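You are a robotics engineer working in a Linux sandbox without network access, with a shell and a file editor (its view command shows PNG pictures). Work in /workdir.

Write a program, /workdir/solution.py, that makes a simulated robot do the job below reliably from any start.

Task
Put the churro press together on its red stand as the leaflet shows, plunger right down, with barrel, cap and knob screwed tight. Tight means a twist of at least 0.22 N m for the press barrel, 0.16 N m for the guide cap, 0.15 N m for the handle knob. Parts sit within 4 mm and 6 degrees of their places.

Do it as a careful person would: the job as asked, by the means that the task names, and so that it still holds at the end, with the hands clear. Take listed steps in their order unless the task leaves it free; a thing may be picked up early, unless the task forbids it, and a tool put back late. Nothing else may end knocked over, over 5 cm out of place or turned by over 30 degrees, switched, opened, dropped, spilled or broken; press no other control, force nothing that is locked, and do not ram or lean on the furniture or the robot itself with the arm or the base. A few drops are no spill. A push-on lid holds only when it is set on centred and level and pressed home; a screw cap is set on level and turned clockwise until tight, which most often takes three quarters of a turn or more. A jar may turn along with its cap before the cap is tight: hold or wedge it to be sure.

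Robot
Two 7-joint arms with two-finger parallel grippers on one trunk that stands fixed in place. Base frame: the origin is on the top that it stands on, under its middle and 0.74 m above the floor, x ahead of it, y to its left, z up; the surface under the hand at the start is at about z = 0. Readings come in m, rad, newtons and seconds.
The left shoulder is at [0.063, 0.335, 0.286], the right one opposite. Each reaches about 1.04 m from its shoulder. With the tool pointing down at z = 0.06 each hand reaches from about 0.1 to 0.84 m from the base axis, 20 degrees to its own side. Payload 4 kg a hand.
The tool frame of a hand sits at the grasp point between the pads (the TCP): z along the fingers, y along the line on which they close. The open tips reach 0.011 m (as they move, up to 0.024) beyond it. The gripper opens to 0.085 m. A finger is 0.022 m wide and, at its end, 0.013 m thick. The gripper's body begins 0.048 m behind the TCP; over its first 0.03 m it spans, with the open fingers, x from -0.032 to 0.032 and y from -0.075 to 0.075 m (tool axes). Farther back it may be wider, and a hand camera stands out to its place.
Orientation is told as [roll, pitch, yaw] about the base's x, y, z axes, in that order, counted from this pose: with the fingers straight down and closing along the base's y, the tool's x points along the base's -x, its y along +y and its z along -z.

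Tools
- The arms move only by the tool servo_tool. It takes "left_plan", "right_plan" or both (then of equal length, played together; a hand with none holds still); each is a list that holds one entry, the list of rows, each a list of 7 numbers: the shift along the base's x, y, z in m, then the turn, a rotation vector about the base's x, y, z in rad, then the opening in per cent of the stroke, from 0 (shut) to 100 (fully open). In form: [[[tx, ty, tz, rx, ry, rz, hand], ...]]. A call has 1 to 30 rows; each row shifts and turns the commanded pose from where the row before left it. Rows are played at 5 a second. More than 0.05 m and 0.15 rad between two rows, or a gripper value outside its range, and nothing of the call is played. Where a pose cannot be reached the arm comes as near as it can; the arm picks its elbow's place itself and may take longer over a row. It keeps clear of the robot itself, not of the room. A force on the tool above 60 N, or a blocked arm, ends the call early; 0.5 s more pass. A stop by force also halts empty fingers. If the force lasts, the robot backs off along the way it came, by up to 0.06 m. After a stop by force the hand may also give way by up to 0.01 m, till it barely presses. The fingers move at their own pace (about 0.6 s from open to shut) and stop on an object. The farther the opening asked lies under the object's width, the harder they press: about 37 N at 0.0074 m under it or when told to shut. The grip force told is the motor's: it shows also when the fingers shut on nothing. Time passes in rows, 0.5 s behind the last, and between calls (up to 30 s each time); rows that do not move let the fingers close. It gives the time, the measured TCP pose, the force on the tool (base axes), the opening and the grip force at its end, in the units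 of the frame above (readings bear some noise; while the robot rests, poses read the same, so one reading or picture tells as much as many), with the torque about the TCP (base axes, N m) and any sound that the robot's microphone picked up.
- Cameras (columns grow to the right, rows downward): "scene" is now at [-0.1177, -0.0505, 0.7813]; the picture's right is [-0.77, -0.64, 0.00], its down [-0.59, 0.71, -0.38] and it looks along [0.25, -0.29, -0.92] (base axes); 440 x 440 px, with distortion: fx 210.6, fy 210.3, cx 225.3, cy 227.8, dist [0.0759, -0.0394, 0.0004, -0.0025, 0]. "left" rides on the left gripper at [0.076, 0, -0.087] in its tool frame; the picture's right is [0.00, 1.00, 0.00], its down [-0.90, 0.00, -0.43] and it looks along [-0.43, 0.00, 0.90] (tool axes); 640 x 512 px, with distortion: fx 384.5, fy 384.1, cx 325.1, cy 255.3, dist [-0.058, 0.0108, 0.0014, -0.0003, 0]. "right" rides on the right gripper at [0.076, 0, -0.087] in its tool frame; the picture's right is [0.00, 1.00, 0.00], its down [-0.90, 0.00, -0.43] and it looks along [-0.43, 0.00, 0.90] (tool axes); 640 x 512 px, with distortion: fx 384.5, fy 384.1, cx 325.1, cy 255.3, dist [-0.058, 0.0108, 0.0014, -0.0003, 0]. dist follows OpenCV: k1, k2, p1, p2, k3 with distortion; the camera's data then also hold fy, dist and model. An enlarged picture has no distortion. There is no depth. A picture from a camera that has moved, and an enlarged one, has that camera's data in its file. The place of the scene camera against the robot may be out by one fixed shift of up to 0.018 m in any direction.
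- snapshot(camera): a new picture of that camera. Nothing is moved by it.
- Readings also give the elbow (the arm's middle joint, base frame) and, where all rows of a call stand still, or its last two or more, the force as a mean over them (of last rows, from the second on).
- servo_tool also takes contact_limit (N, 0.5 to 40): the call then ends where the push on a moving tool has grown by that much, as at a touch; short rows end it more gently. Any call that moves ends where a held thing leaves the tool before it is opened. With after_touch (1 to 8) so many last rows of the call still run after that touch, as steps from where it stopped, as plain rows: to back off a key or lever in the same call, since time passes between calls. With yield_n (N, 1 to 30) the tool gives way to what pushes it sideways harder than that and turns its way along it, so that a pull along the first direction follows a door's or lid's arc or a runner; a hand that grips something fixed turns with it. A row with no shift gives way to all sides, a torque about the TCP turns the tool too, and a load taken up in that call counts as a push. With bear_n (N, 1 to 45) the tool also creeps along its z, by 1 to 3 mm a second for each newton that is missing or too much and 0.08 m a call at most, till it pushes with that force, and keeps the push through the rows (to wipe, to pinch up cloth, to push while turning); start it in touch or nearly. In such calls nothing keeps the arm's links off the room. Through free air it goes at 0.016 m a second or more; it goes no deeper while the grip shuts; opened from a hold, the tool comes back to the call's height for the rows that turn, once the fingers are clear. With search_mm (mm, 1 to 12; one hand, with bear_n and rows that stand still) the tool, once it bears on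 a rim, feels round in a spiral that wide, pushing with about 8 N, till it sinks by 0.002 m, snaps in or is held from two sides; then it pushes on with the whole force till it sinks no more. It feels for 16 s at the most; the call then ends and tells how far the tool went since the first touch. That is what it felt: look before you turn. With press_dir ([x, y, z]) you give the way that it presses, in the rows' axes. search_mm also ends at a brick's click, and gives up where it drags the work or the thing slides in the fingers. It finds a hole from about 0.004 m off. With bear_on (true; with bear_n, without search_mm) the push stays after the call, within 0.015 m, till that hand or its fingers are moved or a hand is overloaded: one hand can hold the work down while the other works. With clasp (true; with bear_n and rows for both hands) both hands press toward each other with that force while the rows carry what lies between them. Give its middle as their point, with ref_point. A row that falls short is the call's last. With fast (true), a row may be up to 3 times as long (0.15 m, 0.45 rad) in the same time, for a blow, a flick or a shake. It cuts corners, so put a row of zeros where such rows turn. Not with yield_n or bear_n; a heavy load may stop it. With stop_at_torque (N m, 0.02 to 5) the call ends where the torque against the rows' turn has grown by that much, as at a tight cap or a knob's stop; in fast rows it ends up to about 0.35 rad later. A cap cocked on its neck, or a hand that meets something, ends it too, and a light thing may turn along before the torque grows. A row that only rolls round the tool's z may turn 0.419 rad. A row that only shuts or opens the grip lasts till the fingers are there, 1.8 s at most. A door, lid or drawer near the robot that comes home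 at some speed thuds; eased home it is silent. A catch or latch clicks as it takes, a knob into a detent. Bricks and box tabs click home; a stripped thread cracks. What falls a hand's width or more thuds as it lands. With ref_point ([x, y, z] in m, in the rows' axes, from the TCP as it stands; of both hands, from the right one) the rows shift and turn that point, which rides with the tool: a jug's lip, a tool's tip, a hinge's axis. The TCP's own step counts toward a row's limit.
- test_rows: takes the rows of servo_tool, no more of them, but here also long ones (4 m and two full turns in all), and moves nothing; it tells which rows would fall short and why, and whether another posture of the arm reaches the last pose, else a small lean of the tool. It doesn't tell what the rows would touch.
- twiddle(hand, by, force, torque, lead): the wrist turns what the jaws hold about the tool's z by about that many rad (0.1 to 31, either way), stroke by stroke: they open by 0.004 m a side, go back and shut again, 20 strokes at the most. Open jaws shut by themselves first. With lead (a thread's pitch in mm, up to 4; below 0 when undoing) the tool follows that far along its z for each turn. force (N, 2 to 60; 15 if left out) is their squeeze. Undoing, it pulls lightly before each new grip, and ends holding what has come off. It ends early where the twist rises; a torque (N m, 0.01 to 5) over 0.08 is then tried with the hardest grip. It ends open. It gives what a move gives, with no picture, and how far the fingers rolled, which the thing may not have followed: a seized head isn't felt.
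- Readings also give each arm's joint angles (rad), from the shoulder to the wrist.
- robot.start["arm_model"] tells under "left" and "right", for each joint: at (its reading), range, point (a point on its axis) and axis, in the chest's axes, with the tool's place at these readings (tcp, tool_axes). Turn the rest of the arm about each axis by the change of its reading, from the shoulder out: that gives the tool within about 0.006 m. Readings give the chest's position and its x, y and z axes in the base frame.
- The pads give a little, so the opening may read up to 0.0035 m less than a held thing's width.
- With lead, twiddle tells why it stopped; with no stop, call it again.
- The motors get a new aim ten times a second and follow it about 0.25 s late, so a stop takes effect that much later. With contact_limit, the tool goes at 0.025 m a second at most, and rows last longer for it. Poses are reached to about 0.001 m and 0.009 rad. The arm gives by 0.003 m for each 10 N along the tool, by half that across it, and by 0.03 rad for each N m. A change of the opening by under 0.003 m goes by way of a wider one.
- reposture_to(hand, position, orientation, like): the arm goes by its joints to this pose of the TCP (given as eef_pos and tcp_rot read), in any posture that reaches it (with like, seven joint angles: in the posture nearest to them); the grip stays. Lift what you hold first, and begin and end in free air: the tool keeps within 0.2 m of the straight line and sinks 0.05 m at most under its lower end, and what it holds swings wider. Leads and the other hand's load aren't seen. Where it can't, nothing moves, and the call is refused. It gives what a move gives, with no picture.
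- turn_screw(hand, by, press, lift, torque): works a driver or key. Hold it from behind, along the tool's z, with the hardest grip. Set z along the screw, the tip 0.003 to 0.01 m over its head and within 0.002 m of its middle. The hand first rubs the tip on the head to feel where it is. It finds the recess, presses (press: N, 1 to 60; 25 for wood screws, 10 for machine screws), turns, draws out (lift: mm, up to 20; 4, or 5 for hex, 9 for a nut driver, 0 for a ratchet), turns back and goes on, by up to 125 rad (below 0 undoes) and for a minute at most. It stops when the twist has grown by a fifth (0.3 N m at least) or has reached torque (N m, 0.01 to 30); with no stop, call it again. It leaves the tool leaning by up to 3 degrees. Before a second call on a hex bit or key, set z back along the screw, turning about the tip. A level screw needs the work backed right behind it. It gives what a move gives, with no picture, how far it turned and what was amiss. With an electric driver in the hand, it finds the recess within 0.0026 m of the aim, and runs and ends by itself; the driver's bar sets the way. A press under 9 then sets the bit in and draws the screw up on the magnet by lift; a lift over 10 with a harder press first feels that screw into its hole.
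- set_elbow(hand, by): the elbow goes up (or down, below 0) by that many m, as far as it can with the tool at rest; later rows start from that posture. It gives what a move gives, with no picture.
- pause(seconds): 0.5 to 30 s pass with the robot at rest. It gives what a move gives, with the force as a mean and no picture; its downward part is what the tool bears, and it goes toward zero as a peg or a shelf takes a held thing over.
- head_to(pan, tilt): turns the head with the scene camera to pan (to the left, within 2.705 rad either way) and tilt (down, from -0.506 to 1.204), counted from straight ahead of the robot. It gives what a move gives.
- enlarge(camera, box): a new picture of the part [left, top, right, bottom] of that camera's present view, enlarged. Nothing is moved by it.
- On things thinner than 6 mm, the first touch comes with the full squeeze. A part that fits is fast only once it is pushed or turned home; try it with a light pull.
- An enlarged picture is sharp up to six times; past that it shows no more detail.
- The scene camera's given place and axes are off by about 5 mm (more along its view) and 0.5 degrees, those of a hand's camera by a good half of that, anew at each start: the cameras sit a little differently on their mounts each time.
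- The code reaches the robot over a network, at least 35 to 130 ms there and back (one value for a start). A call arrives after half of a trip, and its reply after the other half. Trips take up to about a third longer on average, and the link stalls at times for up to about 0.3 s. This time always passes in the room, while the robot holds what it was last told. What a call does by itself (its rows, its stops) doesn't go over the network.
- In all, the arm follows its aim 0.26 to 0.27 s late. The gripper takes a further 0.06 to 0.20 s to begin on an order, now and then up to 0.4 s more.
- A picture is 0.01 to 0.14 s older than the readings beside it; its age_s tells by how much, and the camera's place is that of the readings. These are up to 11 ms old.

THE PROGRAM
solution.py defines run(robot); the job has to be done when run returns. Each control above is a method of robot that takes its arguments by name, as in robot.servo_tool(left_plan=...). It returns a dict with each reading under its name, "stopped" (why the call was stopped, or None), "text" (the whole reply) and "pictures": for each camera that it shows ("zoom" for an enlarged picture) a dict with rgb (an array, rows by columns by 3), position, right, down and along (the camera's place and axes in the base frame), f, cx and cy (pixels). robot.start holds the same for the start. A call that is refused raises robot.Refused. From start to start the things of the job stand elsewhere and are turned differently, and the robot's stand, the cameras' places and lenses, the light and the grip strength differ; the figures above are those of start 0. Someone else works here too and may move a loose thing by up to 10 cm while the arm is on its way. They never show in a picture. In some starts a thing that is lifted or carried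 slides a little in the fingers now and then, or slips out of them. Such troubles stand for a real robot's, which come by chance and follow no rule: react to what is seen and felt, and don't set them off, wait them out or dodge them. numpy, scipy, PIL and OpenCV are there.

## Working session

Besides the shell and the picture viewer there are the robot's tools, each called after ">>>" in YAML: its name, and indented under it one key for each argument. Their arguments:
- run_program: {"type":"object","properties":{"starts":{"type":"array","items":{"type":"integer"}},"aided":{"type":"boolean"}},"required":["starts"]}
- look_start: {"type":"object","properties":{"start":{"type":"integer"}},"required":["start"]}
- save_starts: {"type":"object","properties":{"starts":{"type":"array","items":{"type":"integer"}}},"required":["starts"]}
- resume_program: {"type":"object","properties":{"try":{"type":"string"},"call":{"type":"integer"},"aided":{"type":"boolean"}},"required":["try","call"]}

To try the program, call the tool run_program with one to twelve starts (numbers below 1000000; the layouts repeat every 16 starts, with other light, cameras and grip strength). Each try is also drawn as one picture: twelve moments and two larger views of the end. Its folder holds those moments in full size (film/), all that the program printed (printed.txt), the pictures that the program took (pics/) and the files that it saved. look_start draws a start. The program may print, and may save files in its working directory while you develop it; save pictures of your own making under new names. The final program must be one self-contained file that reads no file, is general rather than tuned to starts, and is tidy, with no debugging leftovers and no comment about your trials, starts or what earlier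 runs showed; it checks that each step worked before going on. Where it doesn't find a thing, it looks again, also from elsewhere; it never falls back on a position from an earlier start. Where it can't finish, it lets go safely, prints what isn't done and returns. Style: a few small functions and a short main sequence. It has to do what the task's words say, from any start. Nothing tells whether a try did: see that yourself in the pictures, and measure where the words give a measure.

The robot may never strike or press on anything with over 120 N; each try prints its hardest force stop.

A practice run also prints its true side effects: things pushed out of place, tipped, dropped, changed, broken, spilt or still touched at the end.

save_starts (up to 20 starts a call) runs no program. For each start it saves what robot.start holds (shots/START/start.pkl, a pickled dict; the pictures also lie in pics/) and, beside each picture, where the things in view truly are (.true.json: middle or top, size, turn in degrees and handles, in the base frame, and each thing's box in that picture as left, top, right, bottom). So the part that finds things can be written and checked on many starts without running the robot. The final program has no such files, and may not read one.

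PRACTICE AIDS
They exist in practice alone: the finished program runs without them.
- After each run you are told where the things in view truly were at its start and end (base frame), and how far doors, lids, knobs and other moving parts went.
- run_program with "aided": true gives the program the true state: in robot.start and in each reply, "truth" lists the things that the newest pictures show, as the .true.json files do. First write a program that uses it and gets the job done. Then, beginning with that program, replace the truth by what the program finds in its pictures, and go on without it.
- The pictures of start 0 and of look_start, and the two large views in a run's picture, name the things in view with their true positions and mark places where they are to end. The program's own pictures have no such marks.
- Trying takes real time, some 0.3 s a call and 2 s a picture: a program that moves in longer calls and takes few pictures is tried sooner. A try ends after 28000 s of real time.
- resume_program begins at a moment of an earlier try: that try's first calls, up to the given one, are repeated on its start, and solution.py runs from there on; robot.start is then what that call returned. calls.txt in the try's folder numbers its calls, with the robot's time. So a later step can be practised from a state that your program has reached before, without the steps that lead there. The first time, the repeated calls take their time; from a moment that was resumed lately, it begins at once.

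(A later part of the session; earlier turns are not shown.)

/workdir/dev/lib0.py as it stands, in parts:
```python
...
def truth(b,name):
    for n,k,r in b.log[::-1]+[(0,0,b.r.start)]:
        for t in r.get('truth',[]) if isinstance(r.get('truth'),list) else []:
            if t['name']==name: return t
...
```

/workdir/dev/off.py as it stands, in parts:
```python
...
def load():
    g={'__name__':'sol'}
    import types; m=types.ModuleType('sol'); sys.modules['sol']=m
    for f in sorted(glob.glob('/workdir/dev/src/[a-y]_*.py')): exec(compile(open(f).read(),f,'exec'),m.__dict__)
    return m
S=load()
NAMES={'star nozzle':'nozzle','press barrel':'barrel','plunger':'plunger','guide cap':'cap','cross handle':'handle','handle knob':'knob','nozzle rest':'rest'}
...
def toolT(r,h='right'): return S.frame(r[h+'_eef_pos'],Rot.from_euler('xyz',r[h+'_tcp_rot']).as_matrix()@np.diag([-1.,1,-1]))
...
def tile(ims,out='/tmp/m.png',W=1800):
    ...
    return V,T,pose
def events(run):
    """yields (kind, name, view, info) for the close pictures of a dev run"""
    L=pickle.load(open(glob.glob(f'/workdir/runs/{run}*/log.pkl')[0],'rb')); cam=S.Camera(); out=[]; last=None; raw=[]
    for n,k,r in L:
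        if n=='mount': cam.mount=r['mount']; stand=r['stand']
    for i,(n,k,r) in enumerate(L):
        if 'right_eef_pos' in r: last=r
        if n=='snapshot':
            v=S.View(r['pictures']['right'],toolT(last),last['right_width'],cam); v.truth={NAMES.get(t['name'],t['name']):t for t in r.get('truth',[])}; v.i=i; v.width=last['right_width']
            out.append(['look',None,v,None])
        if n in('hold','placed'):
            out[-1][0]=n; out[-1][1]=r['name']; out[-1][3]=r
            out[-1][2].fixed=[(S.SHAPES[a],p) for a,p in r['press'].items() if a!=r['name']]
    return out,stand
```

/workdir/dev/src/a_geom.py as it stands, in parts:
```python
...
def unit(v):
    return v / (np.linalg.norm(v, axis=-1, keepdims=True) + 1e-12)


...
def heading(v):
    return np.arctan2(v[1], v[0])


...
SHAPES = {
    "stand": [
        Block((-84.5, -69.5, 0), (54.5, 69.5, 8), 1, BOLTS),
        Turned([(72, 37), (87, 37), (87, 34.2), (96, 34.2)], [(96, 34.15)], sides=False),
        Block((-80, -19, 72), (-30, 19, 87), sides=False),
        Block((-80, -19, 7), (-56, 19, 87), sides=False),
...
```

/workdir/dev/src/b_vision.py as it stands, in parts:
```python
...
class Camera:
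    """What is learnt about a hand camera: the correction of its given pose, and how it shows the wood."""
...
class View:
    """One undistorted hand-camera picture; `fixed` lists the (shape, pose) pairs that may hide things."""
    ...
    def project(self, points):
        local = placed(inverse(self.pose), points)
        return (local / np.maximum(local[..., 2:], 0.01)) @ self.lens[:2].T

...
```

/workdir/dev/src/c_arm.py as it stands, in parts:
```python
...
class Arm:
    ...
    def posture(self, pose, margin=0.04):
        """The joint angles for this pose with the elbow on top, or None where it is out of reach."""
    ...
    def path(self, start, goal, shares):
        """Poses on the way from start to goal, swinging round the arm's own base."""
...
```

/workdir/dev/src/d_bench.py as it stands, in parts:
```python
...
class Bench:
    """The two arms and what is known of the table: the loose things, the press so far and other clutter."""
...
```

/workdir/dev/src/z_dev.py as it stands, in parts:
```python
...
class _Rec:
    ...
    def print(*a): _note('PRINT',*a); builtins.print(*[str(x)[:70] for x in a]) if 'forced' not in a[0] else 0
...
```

```bash
cd /workdir; cat > /tmp/sl2.py <<'E'
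import pickle,sys,numpy as np,glob
sys.path.insert(0,'/workdir/dev')
from off import *
np.set_printoptions(suppress=True,linewidth=200)
class R: pass
R.start=pickle.load(open(sorted(glob.glob('/workdir/shots/*/start.pkl'))[0],'rb'))
b=S.Bench(R); h=b.hand
def show(run,a,b):
    L=pickle.load(open(glob.glob(f'/workdir/runs/{run}*/log.pkl')[0],'rb'))
    for i in range(a,b):
        n,k,r=L[i]
        if 'right_eef_pos' in r:
            rows=k.get('right_plan',[[]])[0]; T=toolT(r); q=h.posture(T)
            print(i,n,len(rows),np.round(np.array(r['right_eef_pos'])*1e3),'z',T[:3,2].round(2),'el',np.round(np.array(r['right_elbow'])*1e3),'q',np.round(r['right_joint angles'],2),'ik',None if q is None else q.round(2),(r['stopped'] or '')[:40])
if __name__=='__main__':
    print(h.links,h.shoulder,h.limits)
    show(sys.argv[1],int(sys.argv[2]),int(sys.argv[3]))
E
python3 /tmp/sl2.py 023_start67 183 204; python3 /tmp/sl2.py 023_start67 370 394 | tail -n +4; grep -E '== grasp barrel' runs/023_start{67,69,71,72}/notes.txt | cut -c1-200; sed -n '/DROP barrel/,/screwed barrel/p' runs/023_start71/notes.txt | grep -vE 'twiddle' | cut -c1-230
```

```text
[0.42075081 0.31438219 0.3095    ] [ 0.0599 -0.3298  0.2858] [[-3.05433 -2.19911 -3.05433  0.03491 -3.05433 -2.04204 -3.05433]
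 [ 3.05433  2.19911  3.05433  2.53073  3.05433  2.04204  3.05433]]
184 servo_tool 30 [  88. -759.  118.] z [-0.55 -0.16 -0.82] el [  91. -595.  613.] q [-1.44  0.69 -0.51  1.89  1.02  1.15  0.49] ik [-1.09  0.62  0.    1.9   0.78  0.92  0.7 ] 
185 servo_tool 6 [  93. -756.  106.] z [-0.53 -0.23 -0.82] el [  92. -593.  611.] q [-1.42  0.69 -0.52  1.96  1.12  1.09  0.57] ik [-1.06  0.62  0.    1.98  0.89  0.84  0.76] 
186 servo_tool 1 [  93. -756.  106.] z [-0.53 -0.23 -0.82] el [  91. -595.  616.] q [-1.42  0.69 -0.52  1.96  1.12  1.09  0.57] ik [-1.07  0.62  0.    1.98  0.88  0.84  0.77] 
188 servo_tool 1 [  94. -756.   99.] z [-0.52 -0.23 -0.82] el [  93. -599.  609.] q [-1.42  0.7  -0.51  1.97  1.13  1.07  0.56] ik [-1.07  0.63  0.    1.99  0.9   0.82  0.76] 
189 servo_tool 13 [  95. -756.   36.] z [-0.52 -0.23 -0.82] el [ 116. -638.  568.] q [-1.37  0.84 -0.45  1.99  1.26  1.    0.39] ik [-1.06  0.78  0.    2.    1.04  0.72  0.56] 
190 servo_tool 1 [  94. -755.   36.] z [-0.52 -0.23 -0.82] el [ 116. -638.  568.] q [-1.38  0.84 -0.44  2.    1.26  1.    0.39] ik [-1.06  0.78  0.    2.01  1.04  0.72  0.55] 
191 servo_tool 1 [  94. -757.   36.] z [-0.52 -0.23 -0.82] el [ 116. -638.  568.] q [-1.38  0.84 -0.44  1.99  1.26  1.    0.39] ik [-1.07  0.78  0.    2.    1.04  0.72  0.56] 
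192 servo_tool 1 [  94. -756.   36.] z [-0.52 -0.23 -0.82] el [ 116. -638.  568.] q [-1.38  0.84 -0.44  1.99  1.26  1.    0.39] ik [-1.07  0.78  0.    2.    1.04  0.72  0.56] 
193 servo_tool 1 [  95. -756.   37.] z [-0.52 -0.23 -0.82] el [ 114. -637.  568.] q [-1.38  0.84 -0.45  1.99  1.26  1.    0.4 ] ik [-1.06  0.78  0.    2.    1.04  0.72  0.56] 
194 servo_tool 3 [  95. -756.   37.] z [-0.52 -0.23 -0.82] el [ 116. -637.  567.] q [-1.37  0.84 -0.44  1.99  1.26  1.    0.39] ik [-1.06  0.78  0.    2.    1.03  0.72  0.56] 
195 servo_tool 1 [  95. -756.   37.] z [-0.52 -0.23 -0.82] el [ 116. -637.  567.] q [-1.37  0.84 -0.44  1.99  1.26  1.    0.39] ik [-1.06  0.78  0.    2.    1.03  0.72  0.56] 
198 servo_tool 6 [  96. -756.  105.] z [-0.52 -0.23 -0.82] el [  93. -594.  611.] q [-1.42  0.69 -0.52  1.97  1.12  1.08  0.58] ik [-1.06  0.62  0.    1.98  0.88  0.83  0.78] 
199 servo_tool 26 [ 148. -568.  248.] z [ 0.73  0.02 -0.68] el [-285. -348.  529.] q [-3.06  0.97 -1.74  2.23  0.2   0.9   1.29] ik [-2.09  0.18  0.    2.26 -0.71  1.29  2.58] stopped in row 23 (right hand): the arm 
200 pause 0 [ 148. -568.  248.] z [ 0.73  0.02 -0.68] el [-285. -348.  529.] q [-3.06  0.97 -1.74  2.23  0.2   0.9   1.29] ik [-2.08  0.19  0.    2.25 -0.71  1.29  2.57] 
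201 servo_tool 23 [  96. -756.  106.] z [-0.52 -0.23 -0.82] el [  70. -610.  599.] q [-1.52  0.74 -0.67  1.96  1.18  1.18  0.53] ik [-1.06  0.62  0.    1.98  0.88  0.83  0.78] 
202 servo_tool 25 [  95. -756.   36.] z [-0.52 -0.23 -0.82] el [  90. -655.  555.] q [-1.47  0.89 -0.59  1.99  1.32  1.11  0.36] ik [-1.06  0.78  0.    2.    1.04  0.72  0.56] stopped in row 25 (right hand): the forc
203 servo_tool 3 [  95. -755.   37.] z [-0.52 -0.23 -0.82] el [  90. -651.  550.] q [-1.47  0.89 -0.59  1.99  1.32  1.11  0.35] ik [-1.06  0.78  0.    2.01  1.04  0.72  0.55] 
372 servo_tool 7 [  84. -745.  106.] z [-0.52 -0.24 -0.82] el [  90. -585.  617.] q [-1.43  0.67 -0.51  2.02  1.14  1.05  0.54] ik [-1.07  0.6   0.    2.04  0.92  0.8   0.73] 
373 servo_tool 1 [  84. -746.  106.] z [-0.52 -0.24 -0.82] el [  89. -585.  618.] q [-1.43  0.67 -0.51  2.02  1.14  1.05  0.54] ik [-1.07  0.6   0.    2.04  0.92  0.8   0.73] 
375 servo_tool 1 [  86. -745.   99.] z [-0.52 -0.23 -0.82] el [  93. -592.  612.] q [-1.42  0.68 -0.5   2.02  1.15  1.05  0.53] ik [-1.07  0.61  0.    2.03  0.92  0.8   0.72] 
376 servo_tool 13 [  84. -745.   35.] z [-0.52 -0.23 -0.82] el [ 113. -636.  569.] q [-1.38  0.83 -0.44  2.04  1.3   0.98  0.35] ik [-1.07  0.77  0.    2.06  1.09  0.7   0.5 ] 
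377 servo_tool 1 [  84. -744.   36.] z [-0.52 -0.23 -0.82] el [ 114. -633.  571.] q [-1.38  0.83 -0.44  2.05  1.3   0.98  0.35] ik [-1.07  0.77  0.    2.06  1.09  0.7   0.5 ] 
378 servo_tool 1 [  84. -745.   36.] z [-0.52 -0.23 -0.82] el [ 112. -634.  574.] q [-1.38  0.83 -0.44  2.04  1.29  0.98  0.35] ik [-1.08  0.77  0.    2.06  1.09  0.7   0.51] 
379 servo_tool 1 [  86. -744.   36.] z [-0.52 -0.23 -0.82] el [ 112. -634.  576.] q [-1.38  0.83 -0.44  2.05  1.29  0.98  0.35] ik [-1.07  0.77  0.    2.06  1.09  0.7   0.5 ] 
380 servo_tool 1 [  86. -744.   37.] z [-0.52 -0.23 -0.82] el [ 113. -633.  572.] q [-1.38  0.83 -0.44  2.05  1.29  0.98  0.35] ik [-1.07  0.77  0.    2.06  1.08  0.7   0.51] 
381 servo_tool 3 [  86. -744.   37.] z [-0.52 -0.23 -0.82] el [ 113. -630.  570.] q [-1.38  0.83 -0.44  2.05  1.29  0.98  0.35] ik [-1.07  0.77  0.    2.06  1.09  0.7   0.5 ] 
382 servo_tool 1 [  86. -744.   37.] z [-0.52 -0.23 -0.82] el [ 113. -630.  570.] q [-1.38  0.83 -0.44  2.05  1.29  0.98  0.35] ik [-1.07  0.77  0.    2.06  1.09  0.7   0.5 ] 
385 servo_tool 6 [  86. -743.  107.] z [-0.52 -0.23 -0.82] el [  89. -588.  620.] q [-1.44  0.66 -0.52  2.02  1.13  1.06  0.55] ik [-1.07  0.59  0.    2.04  0.91  0.8   0.74] 
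386 servo_tool 26 [ 148. -551.  263.] z [ 0.82  0.05 -0.57] el [-146. -339.  654.] q [-3.05  0.52 -1.16  2.24 -0.47  1.11  2.2 ] ik [-2.18  0.25  0.    2.26 -0.71  1.41  2.64] 
387 servo_tool 2 [ 148. -550.  232.] z [ 0.82  0.04 -0.57] el [-172. -355.  637.] q [-3.    0.6  -1.1   2.29 -0.44  0.99  2.23] ik [-2.19  0.32  0.    2.32 -0.73  1.31  2.74] 
388 servo_tool 1 [ 148. -550.  232.] z [ 0.82  0.04 -0.57] el [-168. -354.  637.] q [-3.    0.59 -1.1   2.29 -0.44  0.99  2.23] ik [-2.19  0.32  0.    2.32 -0.73  1.31  2.74] 
391 servo_tool 4 [ 148. -552.  220.] z [ 0.74  0.05 -0.67] el [-135. -361.  656.] q [-2.95  0.51 -1.11  2.3  -0.42  0.95  2.18] ik [-2.11  0.26  0.    2.32 -0.71  1.22  2.64] 
392 servo_tool 1 [ 148. -551.  219.] z [ 0.75  0.04 -0.67] el [-137. -358.  655.] q [-2.95  0.51 -1.11  2.3  -0.42  0.95  2.18] ik [-2.12  0.26  0.    2.32 -0.71  1.22  2.64] 
393 servo_tool 1 [ 147. -551.  219.] z [ 0.75  0.05 -0.67] el [-137. -359.  656.] q [-2.95  0.51 -1.1   2.3  -0.42  0.95  2.18] ik [-2.12  0.26  0.    2.32 -0.71  1.22  2.65] 
runs/023_start67/notes.txt: 129    0.0 == grasp barrel [  15.9 -641.     0. ] ax [0. 0.] yaw 0 slant 0 lean 0 turn -15 room 50 14
runs/023_start67/notes.txt: 184    0.0 == grasp barrel [   2.2 -796.4   27. ] ax [52.5 22.9] yaw 114 slant 35 lean -55 turn 121 room 14 50
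runs/023_start67/notes.txt: 246    0.0 == grasp barrel [  -5.7 -779.    27. ] ax [52.6 22.8] yaw 113 slant 35 lean -55 turn 122 room 15 50
runs/023_start67/notes.txt: 309    0.0 == grasp barrel [  -8.4 -782.3   27. ] ax [52.6 22.7] yaw 113 slant 35 lean -55 turn 122 room 17 50
runs/023_start67/notes.txt: 371    0.0 == grasp barrel [  -7.  -785.2   27. ] ax [52.4 23.2] yaw 114 slant 35 lean -55 turn 122 room 16 50
runs/023_start69/notes.txt: 127    0.0 == grasp barrel [  -0.4 -719.6    0. ] ax [0. 0.] yaw 0 slant 0 lean 0 turn 0 room 50 26
runs/023_start69/notes.txt: 183    0.0 == grasp barrel [ 124.4 -653.1   27. ] ax [  0.5 -57.3] yaw 0 slant 44 lean -46 turn -11 room 43 50
runs/023_start71/notes.txt: 125    0.0 == grasp barrel [ 181.4 -391.1    0. ] ax [0. 0.] yaw -0 slant 22 lean 22 turn 0 room 50 50
runs/023_start71/notes.txt: 179    0.0 == grasp barrel [ 208.8 -329.6   27. ] ax [ -5.7 -57. ] yaw -6 slant 35 lean -55 turn -96 room 15 18
runs/023_start71/notes.txt: 246    0.0 == grasp barrel [154.1 -10.2  27. ] ax [ 10.7 -56.3] yaw 11 slant 0 lean 90 turn 27 room 29 50
runs/023_start71/notes.txt: 303    0.0 == grasp barrel [159.7  -9.9  27. ] ax [ 10.7 -56.3] yaw 11 slant 0 lean 90 turn 28 room 34 50
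runs/023_start72/notes.txt: 120    0.0 == grasp barrel [ 188.2 -481.6    0. ] ax [0. 0.] yaw -0 slant 8 lean 8 turn 0 room 50 50
runs/023_start72/notes.txt: 175    0.0 == grasp barrel [ 189.9 -483.1    0. ] ax [0. 0.] yaw -0 slant 8 lean 8 turn 0 room 50 50
runs/023_start72/notes.txt: 232    0.0 == grasp barrel [ 104.  -503.4   27. ] ax [49.7 28.5] yaw 120 slant 35 lean -55 turn 106 room 14 50
runs/023_start72/notes.txt: 290    0.0 == grasp barrel [ 115.5 -497.    27. ] ax [50.3 27.5] yaw 119 slant 35 lean -55 turn 100 room 15 50
 138  292.2 DROP barrel [0.2184, -0.2838, 0.2438] 0.0
 138  292.2 PRINT barrel: a move was stopped: forced drop
 139  293.8    . pause {}  [ 218.4 -283.8  243.8] F [0.4, -0.4, -0.1] w 0.0  []
 148    0.0 placed barrel False [0.15]  {'centre': [0.203, -0.387, 0.027], 'yaw': 174.0, 'tilt': 90, 'foot_top_z': [-0.011, 0.065]}
 170    0.0 find barrel 0.41 ('[ 208.7 -329.5   27. ] ax [ -5.8 -57. ] yaw -6', 90)
 179    0.0 find barrel 0.34 ('[ 208.8 -329.6   27. ] ax [ -5.7 -57. ] yaw -6', 90)
 179    0.0 find barrel 0.34 ('[ 208.9 -329.6   27.3] ax [ -5.8 -57. ] yaw -6', 90)
 179    0.0 search barrel [ 208.8 -329.6   27. ] ax [ -5.7 -57. ] yaw -6 tilt 90 mid [ 203. -386.   27.] {'centre': [0.203, -0.387, 0.027], 'yaw': 174.0, 'tilt': 90, 'foot_top_z': [-0.011, 0.065]}
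 179    0.0 == grasp barrel [ 208.8 -329.6   27. ] ax [ -5.7 -57. ] yaw -6 slant 35 lean -55 turn -96 room 15 18
 182    0.0 close barrel 0.33 [0.56] moved [-0.1 -0.5] [ 208.7 -330.    27. ] ax [ -5.7 -57. ] yaw -6 {'centre': [0.203, -0.387, 0.027], 'yaw': 174.0, 'tilt': 90, 'foot_top_z': [-0.011, 0.065]}
 184  397.2    . servo_tool {'contact_limit': 4}  [ 199.1 -428.7   36.4] F [0.0, 0.2, -0.1] w 0.0724  []
 190    0.0 hold barrel moved [ 0.6 -0.3  0.2] [ 0.1 -0.2  0. ] sup [[0.66], [0.66]] w 0.0536 [ 209.5 -330.5   26.7] ax [ -5.7 -57. ] yaw -6 {'centre': [0.203, -0.387, 0.027], 'yaw': 174.0, 'tilt': 90, 'foot_top_z': [-0.011, 0.065
 197    0.0 hold barrel moved [4.7 0.4 8.5] [ 0.1 31.7 -0.2] sup [[0.26], [0.72]] w 0.0536 [ 201.9 -193.9  143.4] ax [  3.4 -29.8] yaw -173 {'centre': [0.208, -0.25, 0.188], 'yaw': -32.0, 'tilt': 0, 'foot_top_z': [0.131, 0.246]}
 203  428.7    . pause {}  [ 210.1 -258.6  220.7] F [-0.2, 0.7, -1.2] w 0.0536  []
 204  432.0    . servo_tool {'contact_limit': 4}  [ 211.1 -258.7  200.8] F [0.1, 0.0, -2.1] w 0.0536  []
 204  432.0 lower barrel True [ 209.3 -249.7   91.5] ax [0.3 0.1] yaw -173 off [1.1 0.6]
 205  433.4    . servo_tool {}  [ 211.2 -258.9  200.8] F [1.0, 0.2, -1.0] w 0.072  ['heard: thud']
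 215    0.0 placed barrel False [0.1]  {'centre': [0.165, -0.067, 0.027], 'yaw': 11.0, 'tilt': 90, 'foot_top_z': [-0.003, 0.057]}
 237    0.0 find barrel 0.45 ('[154.  -10.4  27. ] ax [ 10.7 -56.3] yaw 11', 90)
 246    0.0 find barrel 0.37 ('[154.1 -10.2  27. ] ax [ 10.7 -56.3] yaw 11', 90)
 246    0.0 find barrel 0.37 ('[154.1 -10.2  26.9] ax [ 10.7 -56.3] yaw 11', 90)
 246    0.0 search barrel [154.1 -10.2  27. ] ax [ 10.7 -56.3] yaw 11 tilt 90 mid [165. -66.  27.] {'centre': [0.165, -0.067, 0.027], 'yaw': 11.0, 'tilt': 90, 'foot_top_z': [-0.003, 0.057]}
 246    0.0 == grasp barrel [154.1 -10.2  27. ] ax [ 10.7 -56.3] yaw 11 slant 0 lean 90 turn 27 room 29 50
 249    0.0 close barrel 0.31 [0.52] moved [-0.2 -0.3] [153.9 -10.4  27. ] ax [ 10.7 -56.3] yaw 11 {'centre': [0.165, -0.067, 0.027], 'yaw': 11.0, 'tilt': 90, 'foot_top_z': [-0.003, 0.057]}
 251  547.1    . servo_tool {'contact_limit': 4}  [170.9 -99.6  41.4] F [1.1, -0.5, 0.6] w 0.0718  []
 255    0.0 hold barrel moved [-0.3  0.   0.7] [-0.   0.1  0. ] sup [[0.15], [0.12]] w 0.0537 [153.9 -10.7  26.4] ax [ 10.6 -56.3] yaw 11 {'centre': [0.164, -0.067, 0.027], 'yaw': 11.0, 'tilt': 90, 'foot_top_z': [-0.003, 0.057]}
 257  558.8 PRINT barrel: there is no free way to [ 0.212 -0.235  0.222]
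 258  560.4    . pause {}  [ 340.3 -155.5  400. ] F [0.6, -0.4, -1.4] w 0.0537  []
 260  571.9    . servo_tool {'contact_limit': 4}  [171.5 -99.9  41.7] F [-0.1, 0.5, -1.7] w 0.0537  ['stopped in row 25 (right hand): TOUCH']
 272    0.0 placed barrel False [0.1]  {'centre': [0.17, -0.066, 0.027], 'yaw': 11.0, 'tilt': 90, 'foot_top_z': [-0.007, 0.061]}
 294    0.0 find barrel 0.45 ('[159.7 -10.1  27. ] ax [ 10.7 -56.3] yaw 11', 90)
 303    0.0 find barrel 0.37 ('[159.7  -9.9  27. ] ax [ 10.7 -56.3] yaw 11', 90)
 303    0.0 find barrel 0.37 ('[159.6 -10.   26.6] ax [ 10.7 -56.3] yaw 11', 90)
 303    0.0 search barrel [159.7  -9.9  27. ] ax [ 10.7 -56.3] yaw 11 tilt 90 mid [170. -66.  27.] {'centre': [0.17, -0.066, 0.027], 'yaw': 11.0, 'tilt': 90, 'foot_top_z': [-0.007, 0.061]}
 303    0.0 == grasp barrel [159.7  -9.9  27. ] ax [ 10.7 -56.3] yaw 11 slant 0 lean 90 turn 28 room 34 50
 306    0.0 close barrel 0.29 [0.51] moved [ 0.1 -0.3] [159.8 -10.2  27. ] ax [ 10.6 -56.3] yaw 11 {'centre': [0.17, -0.066, 0.027], 'yaw': 11.0, 'tilt': 90, 'foot_top_z': [-0.007, 0.061]}
 308  691.9    . servo_tool {'contact_limit': 4}  [ 175.8 -100.    40.7] F [0.4, -0.4, -0.1] w 0.072  []
 316    0.0 hold barrel moved [0.2 0.1 0.6] [-0.   0.1 -0.2] sup [[0.13], [0.12]] w 0.0535 [160.  -10.1  26.4] ax [ 10.8 -56.3] yaw 11 {'centre': [0.171, -0.066, 0.027], 'yaw': 11.0, 'tilt': 90, 'foot_top_z': [-0.007, 0.061]}
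 323    0.0 hold barrel moved [-0.1  0.1 -0.2] [-0.   0.8  0.1] sup [[0.57], [0.58]] w 0.0535 [ 208.1 -249.2  130.6] ax [-0.2 -0.7] yaw -15 {'centre': [0.208, -0.25, 0.188], 'yaw': 57.0, 'tilt': 0, 'foot_top_z': [0.13, 0.245]}
 328  721.1    . pause {}  [ 211.  -236.8  202.6] F [0.5, -0.3, -1.4] w 0.0535  []
 329  724.5    . servo_tool {'contact_limit': 4}  [ 211.9 -237.2  186.5] F [0.4, 0.7, -0.4] w 0.0535  ['stopped in row 14 (right hand): TOUCH']
 329  724.5 lower barrel True [ 208.4 -251.3   95.8] ax [-0.1  0.4] yaw -16 off [ 0.2 -1. ]
 334    0.0 placed barrel True [0.66] [ 208.  -250.4   93.9] ax [-0.2 -0.1] yaw -16 {'centre': [0.208, -0.25, 0.153], 'yaw': 57.0, 'tilt': 0, 'foot_top_z': [0.095, 0.21]}
 376  847.2 screwed barrel 16.0
```

```bash
cd /workdir; cat > /tmp/v1.py <<'E'
import sys; sys.path.insert(0,'/workdir/dev')
from off import *
ims=[]
for run,lo,hi in (('023_start72',223,247),('023_start69',174,200),('023_start71',170,195)):
    ev,st=events(run)
    for kind,name,v,info in ev:
        if lo<=v.i<=hi and 'barrel' in v.truth:
            c=np.array(v.truth['barrel']['centre']); u=v.project(c)
            if 0<u[0]<640 and 0<u[1]<512:
                d=np.linalg.norm(v.eye-c); s=int(384*0.16/d)
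                im=cv2.getRectSubPix(v.rgb,(s,s),(float(u[0]),float(u[1]))); ims.append(cv2.resize(im,(440,440),interpolation=cv2.INTER_CUBIC))
tile(ims[:16])
E
python3 /tmp/v1.py
```

```text
Shell command timed out.
Tool interaction exceeded 880.0 seconds.
```

```bash

```

```text
(no output)
```

```bash
free -m; ps aux --sort=-rss | head -5 | cut -c1-150; ls -la /workdir/runs/023_start72/ ; ls /workdir/runs/023_start72/pics | head; df -h /workdir | tail -1
```

```text
               total        used        free      shared  buff/cache   available
Mem:            3987         245        3843          13          45        3741
Swap:              0           0           0
USER       PID %CPU %MEM    VSZ   RSS TTY      STAT START   TIME COMMAND
root         1  0.7  0.3  69560 12816 ?        S<Ll 08:46   2:28 /process_api --firecracker-init --addr 0.0.0.0:2024 --max-ws-buffer-size 32768 --bloc
agent     5422  0.0  0.1   7112  4212 ?        R    14:28   0:00 ps aux --sort=-rss
agent     5407  0.1  0.1   5392  4192 ?        Ss   14:28   0:00 bash /dev/fd/3
total 72912
drwxr-xr-x  4 agent agent     4096 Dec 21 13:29 .
drwxr-xr-x 64 agent agent     4096 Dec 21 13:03 ..
-rw-r--r--  1 agent agent     8142 Jan  1  1970 calls.txt
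drwxr-xr-x  2 agent agent     4096 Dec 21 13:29 film
-rw-r--r--  1 agent agent  1283931 Jan  1  1970 film.png
-rw-r--r--  1 agent agent 73262283 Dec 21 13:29 log.pkl
-rw-r--r--  1 agent agent    14874 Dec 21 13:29 notes.txt
drwxr-xr-x  2 agent agent     4096 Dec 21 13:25 pics
-rw-r--r--  1 agent agent      213 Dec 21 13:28 printed.txt
-rw-r--r--  1 agent agent    63033 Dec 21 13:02 solution.py
000_left.json
000_left.png
000_right.json
000_right.png
000_scene.json
000_scene.png
007_right.json
007_right.png
011_right.json
011_right.png
/dev/vda        252G  4.8G   77G   6% /
```

```bash
cd /workdir; python3 - <<'E'
s=open('dev/off.py').read()
s=s[:s.index('def events(run):')]+'''def events(run,lo=0,hi=10**9,kinds=None):
    """yields [kind, name, view, info] for the pictures of a dev run between two call numbers"""
    L=pickle.load(open(glob.glob(f'/workdir/runs/{run}*/log.pkl')[0],'rb')); cam=S.Camera(); last=None; first=True
    for n,k,r in L:
        if n=='mount': cam.mount=r['mount']; stand=r['stand']
    for i,(n,k,r) in enumerate(L):
        if 'right_eef_pos' in r: last=r
        if n=='snapshot':
            nxt=next((x for x in L[i+1:i+3] if x[0] in('hold','placed','snapshot')),('look',))
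            kind=nxt[0] if nxt[0] in('hold','placed') else 'look'
            want=lo<=i<=hi and (kinds is None or kind in kinds)
            if not(want or cam.wood is None): continue
            v=S.View(r['pictures']['right'],toolT(last),last['right_width'],cam); v.truth={NAMES.get(t['name'],t['name']):t for t in r.get('truth',[])}; v.i=i; v.width=last['right_width']; v.stand=stand
            if not want: continue
            if kind=='look': yield ['look',None,v,None]
            else:
                info=nxt[2]; v.fixed=[(S.SHAPES[a],p) for a,p in info['press'].items() if a!=info['name']]
                yield [kind,info['name'],v,info]
'''
open('dev/off.py','w').write(s)
E
cat > /tmp/v1.py <<'E'
import sys; sys.path.insert(0,'/workdir/dev')
from off import *
ims=[]
for run,lo,hi in (('023_start72',223,247),('023_start69',174,200),('023_start71',170,200)):
    for kind,name,v,info in events(run,lo,hi):
        if 'barrel' in v.truth:
            c=np.array(v.truth['barrel']['centre']); u=v.project(c)
            if 0<u[0]<640 and 0<u[1]<512:
                d=np.linalg.norm(v.eye-c); s=min(500,int(384*0.16/d))
                im=cv2.getRectSubPix(v.rgb,(s,s),(float(u[0]),float(u[1]))); im=cv2.resize(im,(360,360),interpolation=cv2.INTER_CUBIC)
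                cv2.putText(im,f'{run[-2:]} {v.i}',(5,20),0,0.6,(255,0,0),2); ims.append(im)
tile(ims[:20])
E
ulimit -v 3000000; timeout 200 python3 /tmp/v1.py
```

```text
(no output)
```

View /tmp/m.png

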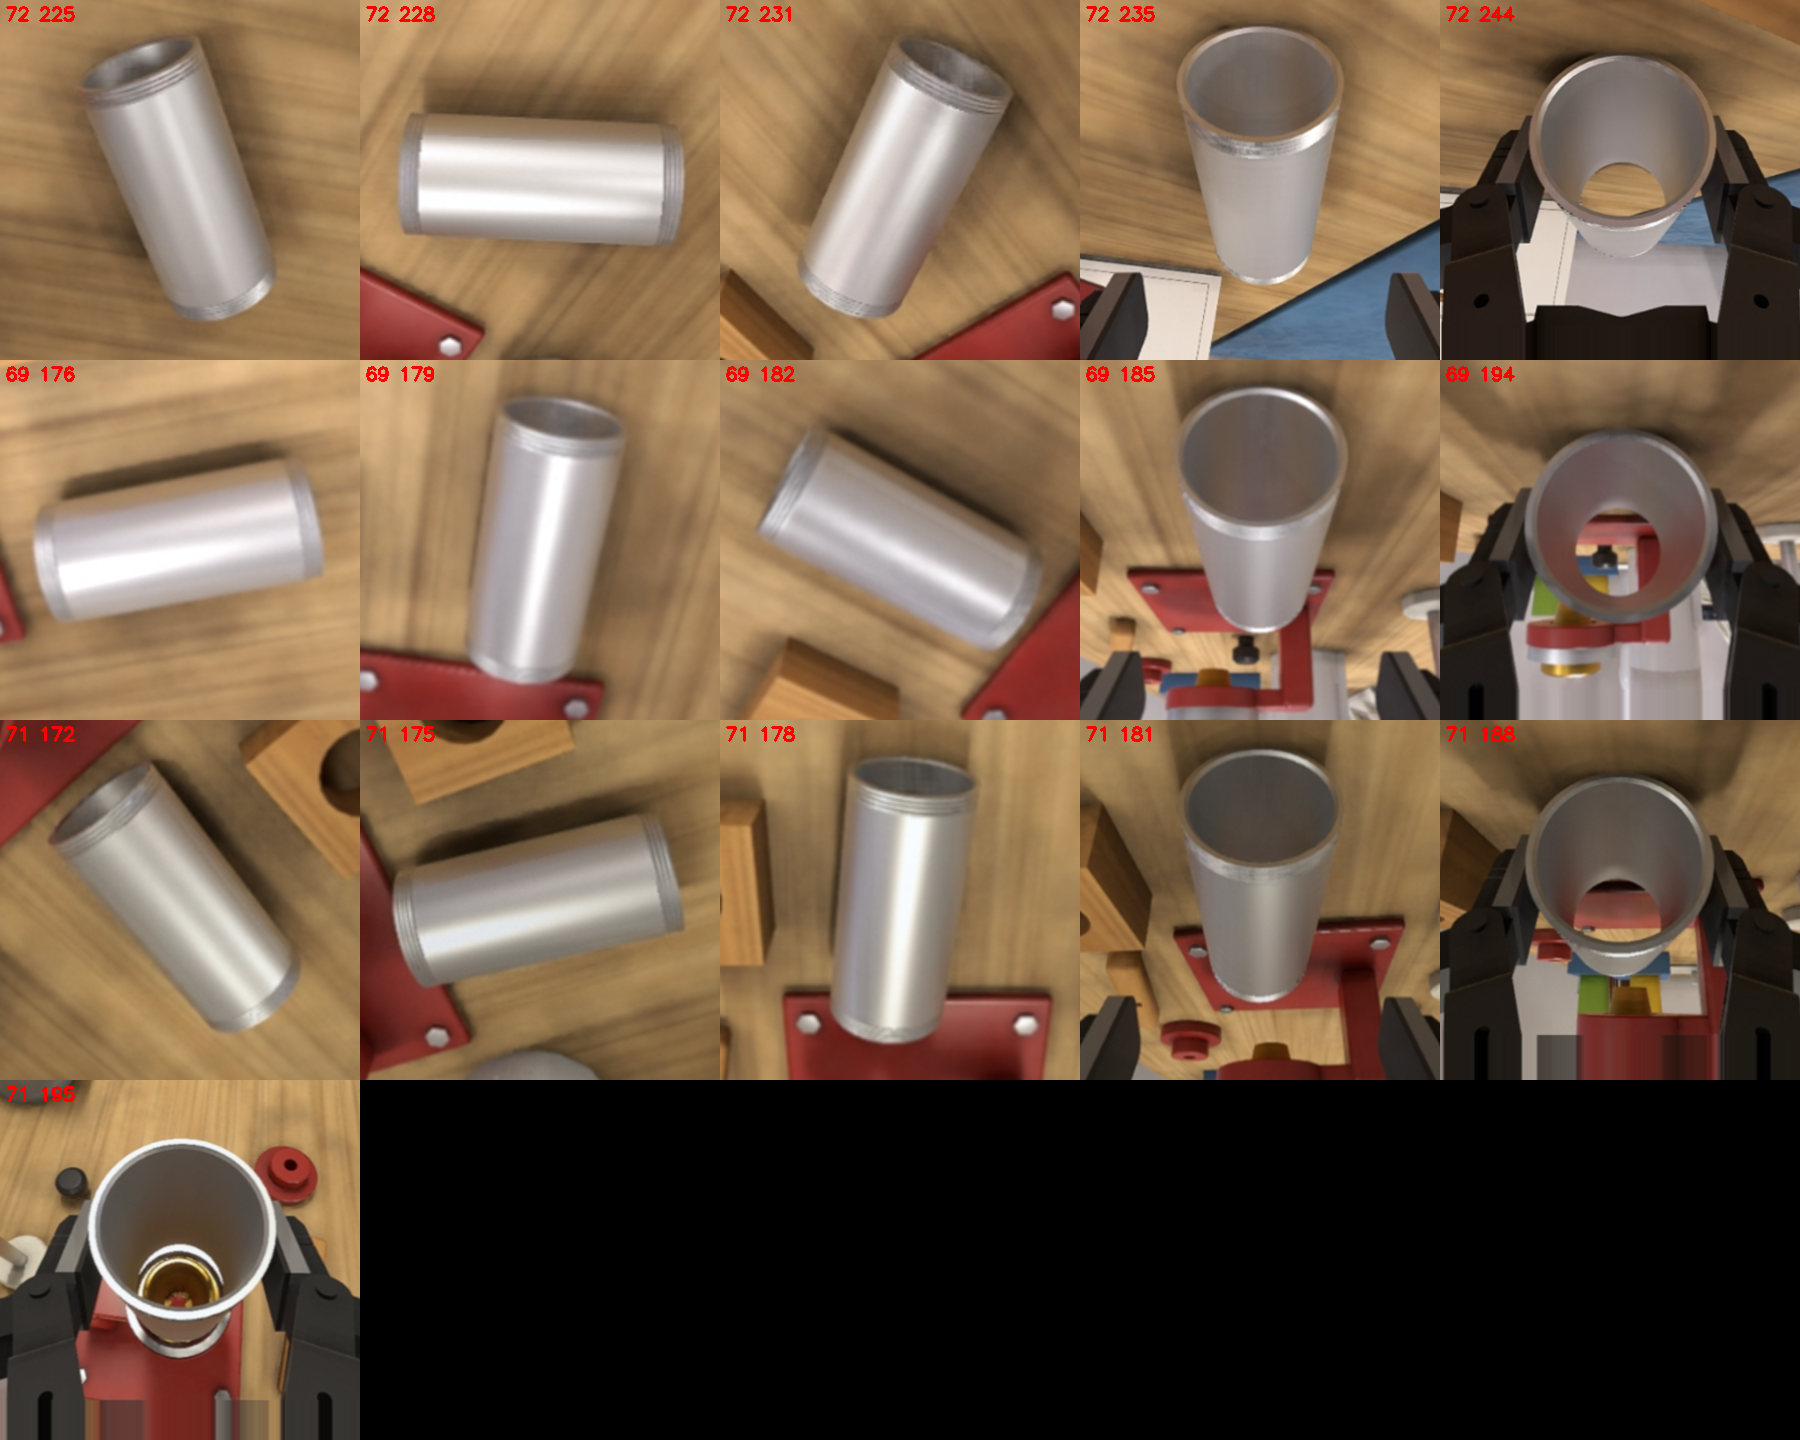

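```bash
cd /workdir; for r in 67 72; do grep -E 'barrel' runs/023_start$r/notes.txt | tail -9 | cut -c1-260; grep twiddle runs/023_start$r/notes.txt | tail -13 | cut -c1-160; done; grep twiddle runs/023_start69/notes.txt | head -7 | cut -c1-200
```

```text
 411    0.0 hold barrel moved [-1.   0.1  3. ] [-0.4  1.  -0.5] sup [[0.59], [0.6]] w 0.0532 [ 162.5 -548.6   99.6] ax [-0.6  0.5] yaw 92 {'centre': [0.151, -0.549, 0.166], 'yaw': 15.0, 'tilt': 169, 'foot_top_z': [0.103, 0.229]}
 411    0.0 lower barrel False [ 162.5 -548.6   99.6] ax [-0.6  0.5] yaw 92 off [4.  0.7]
 417    0.0 hold barrel moved [ 1.6 -0.3 -9.4] [  0.5 -14.7   0.7] sup [[0.26], [0.35]] w 0.0526 [ 135.3 -547.7  109.3] ax [13.8  0.1] yaw 93 {'centre': [0.15, -0.548, 0.166], 'yaw': 15.0, 'tilt': 166, 'foot_top_z': [0.103, 0.23]}
 417    0.0 lower barrel False [ 135.3 -547.7  109.3] ax [13.8  0.1] yaw 93 off [-23.2   1.6]
 422    0.0 hold barrel moved [-0.6 -0.2 -0.8] [0.1 0.  0. ] sup [[0.61], [0.61]] w 0.0526 [ 156.5 -549.5  130.5] ax [ 0.3 -0.2] yaw 93 {'centre': [0.158, -0.551, 0.189], 'yaw': 15.0, 'tilt': 180, 'foot_top_z': [0.132, 0.247]}
 429  938.9 lower barrel True [ 158.7 -549.2   93. ] ax [0.1 0.2] yaw 93 off [0.2 0.1]
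 434    0.0 placed barrel True [0.42] [ 158.  -548.8   95.1] ax [ 0.  -0.1] yaw 93 {'centre': [0.158, -0.55, 0.148], 'yaw': 15.0, 'tilt': 180, 'foot_top_z': [0.09, 0.205]}
 503 1145.9 screwed barrel 33.8
 503 1145.9 PRINT not done: barrel, plunger, cap, handle, knob (the barrel did not come tight: 34 rad, None)
 442  964.4    . twiddle {} 2.601 [ 157.9 -549.1  196.3] F [-0.1, 0.2, 0.5] w 0.0681 None ['hardest press of base, trunk or arm so far: 139 N']
 448  980.0    . twiddle {} 2.601 [ 157.6 -549.4  194.2] F [0.1, 0.7, -0.8] w 0.0679 None ['hardest press of base, trunk or arm so far: 139 N']
 454  995.7    . twiddle {} 2.601 [ 158.7 -549.2  192.9] F [-0.3, 0.1, -0.1] w 0.0684 None ['hardest press of base, trunk or arm so far: 139 N']
 458 1010.0    . twiddle {} 2.601 [ 158.3 -549.1  193.3] F [-0.3, -0.4, 0.5] w 0.0664 None ['hardest press of base, trunk or arm so far: 139 N']
 464 1025.6    . twiddle {} 2.601 [ 158.4 -549.5  191. ] F [0.3, 0.2, 0.4] w 0.0682 None ['hardest press of base, trunk or arm so far: 139 N']
 467 1038.9    . twiddle {} 2.601 [ 158.5 -548.8  191.8] F [-0.3, 0.1, -0.2] w 0.0681 None ['hardest press of base, trunk or arm so far: 139 N']
 473 1054.5    . twiddle {} 2.601 [ 157.7 -549.6  189.4] F [-0.3, 1.4, 0.2] w 0.0677 None ['hardest press of base, trunk or arm so far: 139 N']
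 479 1070.5    . twiddle {} 2.601 [ 156.2 -549.5  190.4] F [0.4, -0.8, 0.2] w 0.0682 None ['hardest press of base, trunk or arm so far: 139 N']
 485 1086.4    . twiddle {} 2.601 [ 157.5 -549.5  189.7] F [0.8, 0.1, -0.1] w 0.0679 None ['hardest press of base, trunk or arm so far: 139 N']
 487 1099.0    . twiddle {} 2.601 [ 157.3 -549.9  189.5] F [-0.3, -0.1, 0.8] w 0.0685 None ['hardest press of base, trunk or arm so far: 139 N']
 493 1114.6    . twiddle {} 2.601 [ 157.1 -549.5  189. ] F [0.2, 0.0, 0.0] w 0.0684 None ['hardest press of base, trunk or arm so far: 139 N']
 495 1127.1    . twiddle {} 2.601 [ 157.6 -549.6  190.1] F [0.3, -1.0, 0.3] w 0.0665 None ['hardest press of base, trunk or arm so far: 139 N']
 501 1142.7    . twiddle {} 2.601 [ 157.9 -548.5  190.9] F [-0.7, -0.5, -0.6] w 0.0686 None ['hardest press of base, trunk or arm so far: 139 N']
 290    0.0 search barrel [ 115.5 -497.    27. ] ax [50.3 27.5] yaw 119 tilt 90 mid [ 166. -470.   27.] {'centre': [0.166, -0.469, 0.027], 'yaw': 119.0, 'tilt': 90, 'foot_top_z': [-0.011, 0.065]}
 290    0.0 == grasp barrel [ 115.5 -497.    27. ] ax [50.3 27.5] yaw 119 slant 35 lean -55 turn 100 room 15 50
 293    0.0 close barrel 0.32 [0.63] moved [ 0.8 -0.1] [ 116.3 -497.1   27. ] ax [50.3 27.4] yaw 119 {'centre': [0.166, -0.469, 0.027], 'yaw': 119.0, 'tilt': 90, 'foot_top_z': [-0.011, 0.065]}
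 301    0.0 hold barrel moved [-0.3  1.  -0. ] [-0.1 -0.2  0.3] sup [[0.61], [0.61]] w 0.0539 [ 116.4 -497.7   27.4] ax [50.4 27.3] yaw 118 {'centre': [0.166, -0.47, 0.027], 'yaw': 118.0, 'tilt': 90, 'foot_top_z': [-0.011, 0.065]}
 307    0.0 hold barrel moved [-2.1 -0.1  0.1] [ 0.  -0.1  0. ] sup [[0.23], [0.46]] w 0.0539 [ 207.  -301.9  130. ] ax [-0.  0.] yaw 170 {'centre': [0.206, -0.3, 0.189], 'yaw': 128.0, 'tilt': 180, 'foot_top_z': [0.132, 0.247]}
 314  675.0 lower barrel True [ 207.5 -300.1   92.9] ax [-0.1  0.1] yaw 170 off [-0.5  0.4]
 321    0.0 placed barrel True [0.44] [ 209.2 -299.9   94.7] ax [-1.  -0.7] yaw 170 {'centre': [0.208, -0.3, 0.148], 'yaw': 128.0, 'tilt': 180, 'foot_top_z': [0.09, 0.205]}
 379  874.4 screwed barrel 33.8
 379  874.4 PRINT not done: barrel, plunger, cap, handle, knob (the barrel did not come tight: 34 rad, None)
 327  706.2    . twiddle {} 2.601 [ 208.6 -300.   195.1] F [-0.1, 0.6, 0.5] w 0.0684 None []
 330  719.0    . twiddle {} 2.601 [ 208.8 -300.9  194.7] F [-0.3, 0.6, -0.1] w 0.0683 None []
 336  734.2    . twiddle {} 2.601 [ 208.9 -300.2  194.2] F [0.3, 1.1, -0.3] w 0.0675 None []
 342  749.7    . twiddle {} 2.601 [ 208.5 -300.3  192.2] F [0.1, 0.0, 0.8] w 0.0682 None []
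 348  764.8    . twiddle {} 2.601 [ 208.6 -299.9  191.4] F [0.4, 0.6, 0.3] w 0.0681 None []
 354  780.2    . twiddle {} 2.601 [ 208.3 -300.2  191.4] F [-0.1, 0.0, -0.5] w 0.0681 None []
 357  793.0    . twiddle {} 2.601 [ 208.1 -299.9  189.6] F [-0.5, -0.2, -0.3] w 0.0685 None []
 359  804.9    . twiddle {} 2.601 [ 208.2 -299.4  190.2] F [-0.8, -0.4, -0.6] w 0.0663 None []
 362  817.6    . twiddle {} 2.601 [ 208.9 -300.7  190.4] F [0.2, -0.6, 0.0] w 0.0684 None []
 368  832.9    . twiddle {} 2.601 [ 208.5 -300.3  190.1] F [0.5, 0.7, 0.3] w 0.0679 None []
 372  846.5    . twiddle {} 2.601 [ 208.5 -299.6  189.1] F [0.1, -0.2, 0.4] w 0.0675 None []
 375  859.2    . twiddle {} 2.601 [ 208.3 -300.3  189.8] F [0.2, -0.2, -0.4] w 0.0686 None []
 377  870.9    . twiddle {} 2.601 [ 209.3 -301.4  190. ] F [-0.7, -0.1, -0.4] w 0.068 None []
 222  446.3    . twiddle {} 2.601 [ 157.8 -549.9  194. ] F [-0.4, 0.1, -0.6] w 0.0678 None []
 228  462.4    . twiddle {} 2.601 [ 158.3 -549.6  193.6] F [0.6, 0.4, 0.4] w 0.0683 None []
 234  478.1    . twiddle {} 2.601 [ 157.2 -550.4  192.2] F [-0.3, -0.7, 0.4] w 0.0664 None []
 237  491.5    . twiddle {} 2.601 [ 157.9 -550.1  191.6] F [0.3, 0.0, -0.1] w 0.0685 None []
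 243  507.5    . twiddle {} 2.601 [ 157.7 -550.2  189.2] F [-0.9, 0.7, 0.0] w 0.068 None []
 249  523.5    . twiddle {} 2.601 [ 157.3 -550.6  189.7] F [0.0, -0.4, 0.0] w 0.0677 None []
 251  539.5    . twiddle {} 0.192 [ 158.3 -550.2  188.8] F [0.5, -0.9, -0.6] w 0.0679 the twist at the wrist rose to the torque asked for []
```

```bash
cd /workdir; cat > /tmp/sw.py <<'E'
import pickle,sys,numpy as np,glob,os
sys.path.insert(0,'/workdir/dev')
from off import *
np.set_printoptions(suppress=True,linewidth=200)
sh=np.array([0.0599,-0.3298,0.2858]); U,F,H=0.42075,0.31438,0.3095
out={}
for d in sorted(glob.glob('/workdir/runs/02[23]*')):
    L=pickle.load(open(d+'/log.pkl','rb')); rec=[]
    for i,(n,k,r) in enumerate(L):
        if 'right_eef_pos' in r and 'right_elbow' in r:
            T=toolT(r); w=T[:3,3]-H*T[:3,2]-sh; sp=np.linalg.norm(w); u=w/sp
            c=(U*U+sp*sp-F*F)/(2*sp); rad=np.sqrt(max(U*U-c*c,0)); e=np.array(r['right_elbow'])-sh-c*u
            top=S.unit(S.UP-u*u[2]); side=np.cross(u,top)
            rec.append((i,np.degrees(np.arctan2(e@side,e@top)),r['right_elbow'][0],sh[0]+c*u[0]-0.8*rad*np.sqrt(1-u[0]**2),w[0]+sh[0],r['right_elbow'][2],np.degrees(S.heading(w)),*T[:3,3],*r['right_joint angles']))
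    a=np.array(rec); out[os.path.basename(d)]=a
    j=np.abs(a[:,1]).argmax(); m=a[:,2].argmin()
    print(os.path.basename(d),'max swing',a[j,:3].round(2),'min elbow x',a[m,:7].round(2),'min bound',a[:,3].min().round(3),'min z',a[:,5].min().round(2))
    del L
pickle.dump(out,open('/tmp/sw.pkl','wb'))
E
ulimit -v 3000000; timeout 400 python3 /tmp/sw.py
```

```text
022_start49 max swing [246.    62.69  -0.16] min elbow x [246.    62.69  -0.16  -0.1    0.15   0.59 -66.77] min bound -0.205 min z 0.59
022_start50 max swing [20.   74.69  0.14] min elbow x [421.    -6.01  -0.1   -0.04   0.21   0.68  10.84] min bound -0.201 min z 0.58
022_start51 max swing [416.    61.53  -0.15] min elbow x [415.    61.42  -0.15  -0.1    0.16   0.61 -65.91] min bound -0.247 min z 0.6
022_start53 max swing [213.    30.54   0.09] min elbow x [ 73.     1.66   0.02  -0.22  -0.     0.66 -98.85] min bound -0.257 min z 0.61
022_start55 max swing [20.   66.67  0.19] min elbow x [403.    -8.11  -0.08  -0.05   0.21   0.68  29.34] min bound -0.201 min z 0.6
022_start56 max swing [20.   73.75  0.15] min elbow x [305.    -8.73  -0.1   -0.05   0.21   0.67  11.38] min bound -0.217 min z 0.58
022_start57 max swing [373.    62.9   -0.15] min elbow x [365.    61.81  -0.16  -0.1    0.16   0.61 -65.84] min bound -0.202 min z 0.61
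022_start58 max swing [20.   73.8   0.14] min elbow x [363.    -6.81  -0.1   -0.05   0.21   0.68  11.87] min bound -0.21 min z 0.58
022_start59 max swing [350.    62.03  -0.15] min elbow x [364.    61.78  -0.16  -0.1    0.16   0.61 -66.44] min bound -0.254 min z 0.59
022_start61 max swing [418.    62.83  -0.15] min elbow x [417.    62.79  -0.16  -0.1    0.16   0.61 -66.36] min bound -0.224 min z 0.59
022_start68 max swing [ 235.   -100.73   -0.25] min elbow x [360.   -80.67  -0.27  -0.28  -0.06   0.53 125.27] min bound -0.313 min z 0.46
022_start70 max swing [20.   73.62  0.14] min elbow x [288.    -9.73  -0.11  -0.05   0.21   0.67  13.04] min bound -0.201 min z 0.58
023_start60 max swing [448.    60.72  -0.15] min elbow x [449.    60.2   -0.15  -0.1    0.16   0.6  -66.06] min bound -0.252 min z 0.6
023_start62 max swing [20.   73.4   0.14] min elbow x [158.   -40.75  -0.14  -0.2    0.05   0.65  94.04] min bound -0.257 min z 0.61
023_start63 max swing [20.   73.26  0.14] min elbow x [27.   16.1  -0.04 -0.02  0.21  0.68 11.05] min bound -0.203 min z 0.58
023_start64 max swing [20.   75.13  0.15] min elbow x [371.   -10.38  -0.09  -0.03   0.21   0.68  11.81] min bound -0.202 min z 0.58
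023_start65 max swing [212.    26.16   0.18] min elbow x [216.    17.21   0.01  -0.09   0.17   0.68 -73.93] min bound -0.203 min z 0.64
023_start66 max swing [20.   73.43  0.14] min elbow x [51.   -8.91 -0.04  0.01  0.21  0.69 11.23] min bound -0.202 min z 0.58
023_start67 max swing [199.    69.53  -0.29] min elbow x [ 199.     69.53   -0.29   -0.28   -0.08    0.53 -119.53] min bound -0.31 min z 0.53
023_start69 max swing [469.    55.69  -0.14] min elbow x [470.    55.49  -0.15  -0.1    0.16   0.61 -66.17] min bound -0.288 min z 0.43
023_start71 max swing [ 206.   -102.3     0.09] min elbow x [ 274.     66.21   -0.19   -0.2    -0.06    0.61 -109.97] min bound -0.203 min z 0.41
023_start72 max swing [316.    97.48  -0.13] min elbow x [315.    95.14  -0.13  -0.08   0.16   0.41 -66.19] min bound -0.247 min z 0.37
023_start84 max swing [107.    34.42   0.22] min elbow x [  89.      3.84   -0.     -0.18   -0.1     0.68 -109.96] min bound -0.258 min z 0.51
023_start86 max swing [678.   -92.64   0.13] min elbow x [ 282.     47.88   -0.14   -0.2    -0.07    0.65 -110.32] min bound -0.203 min z 0.49
```

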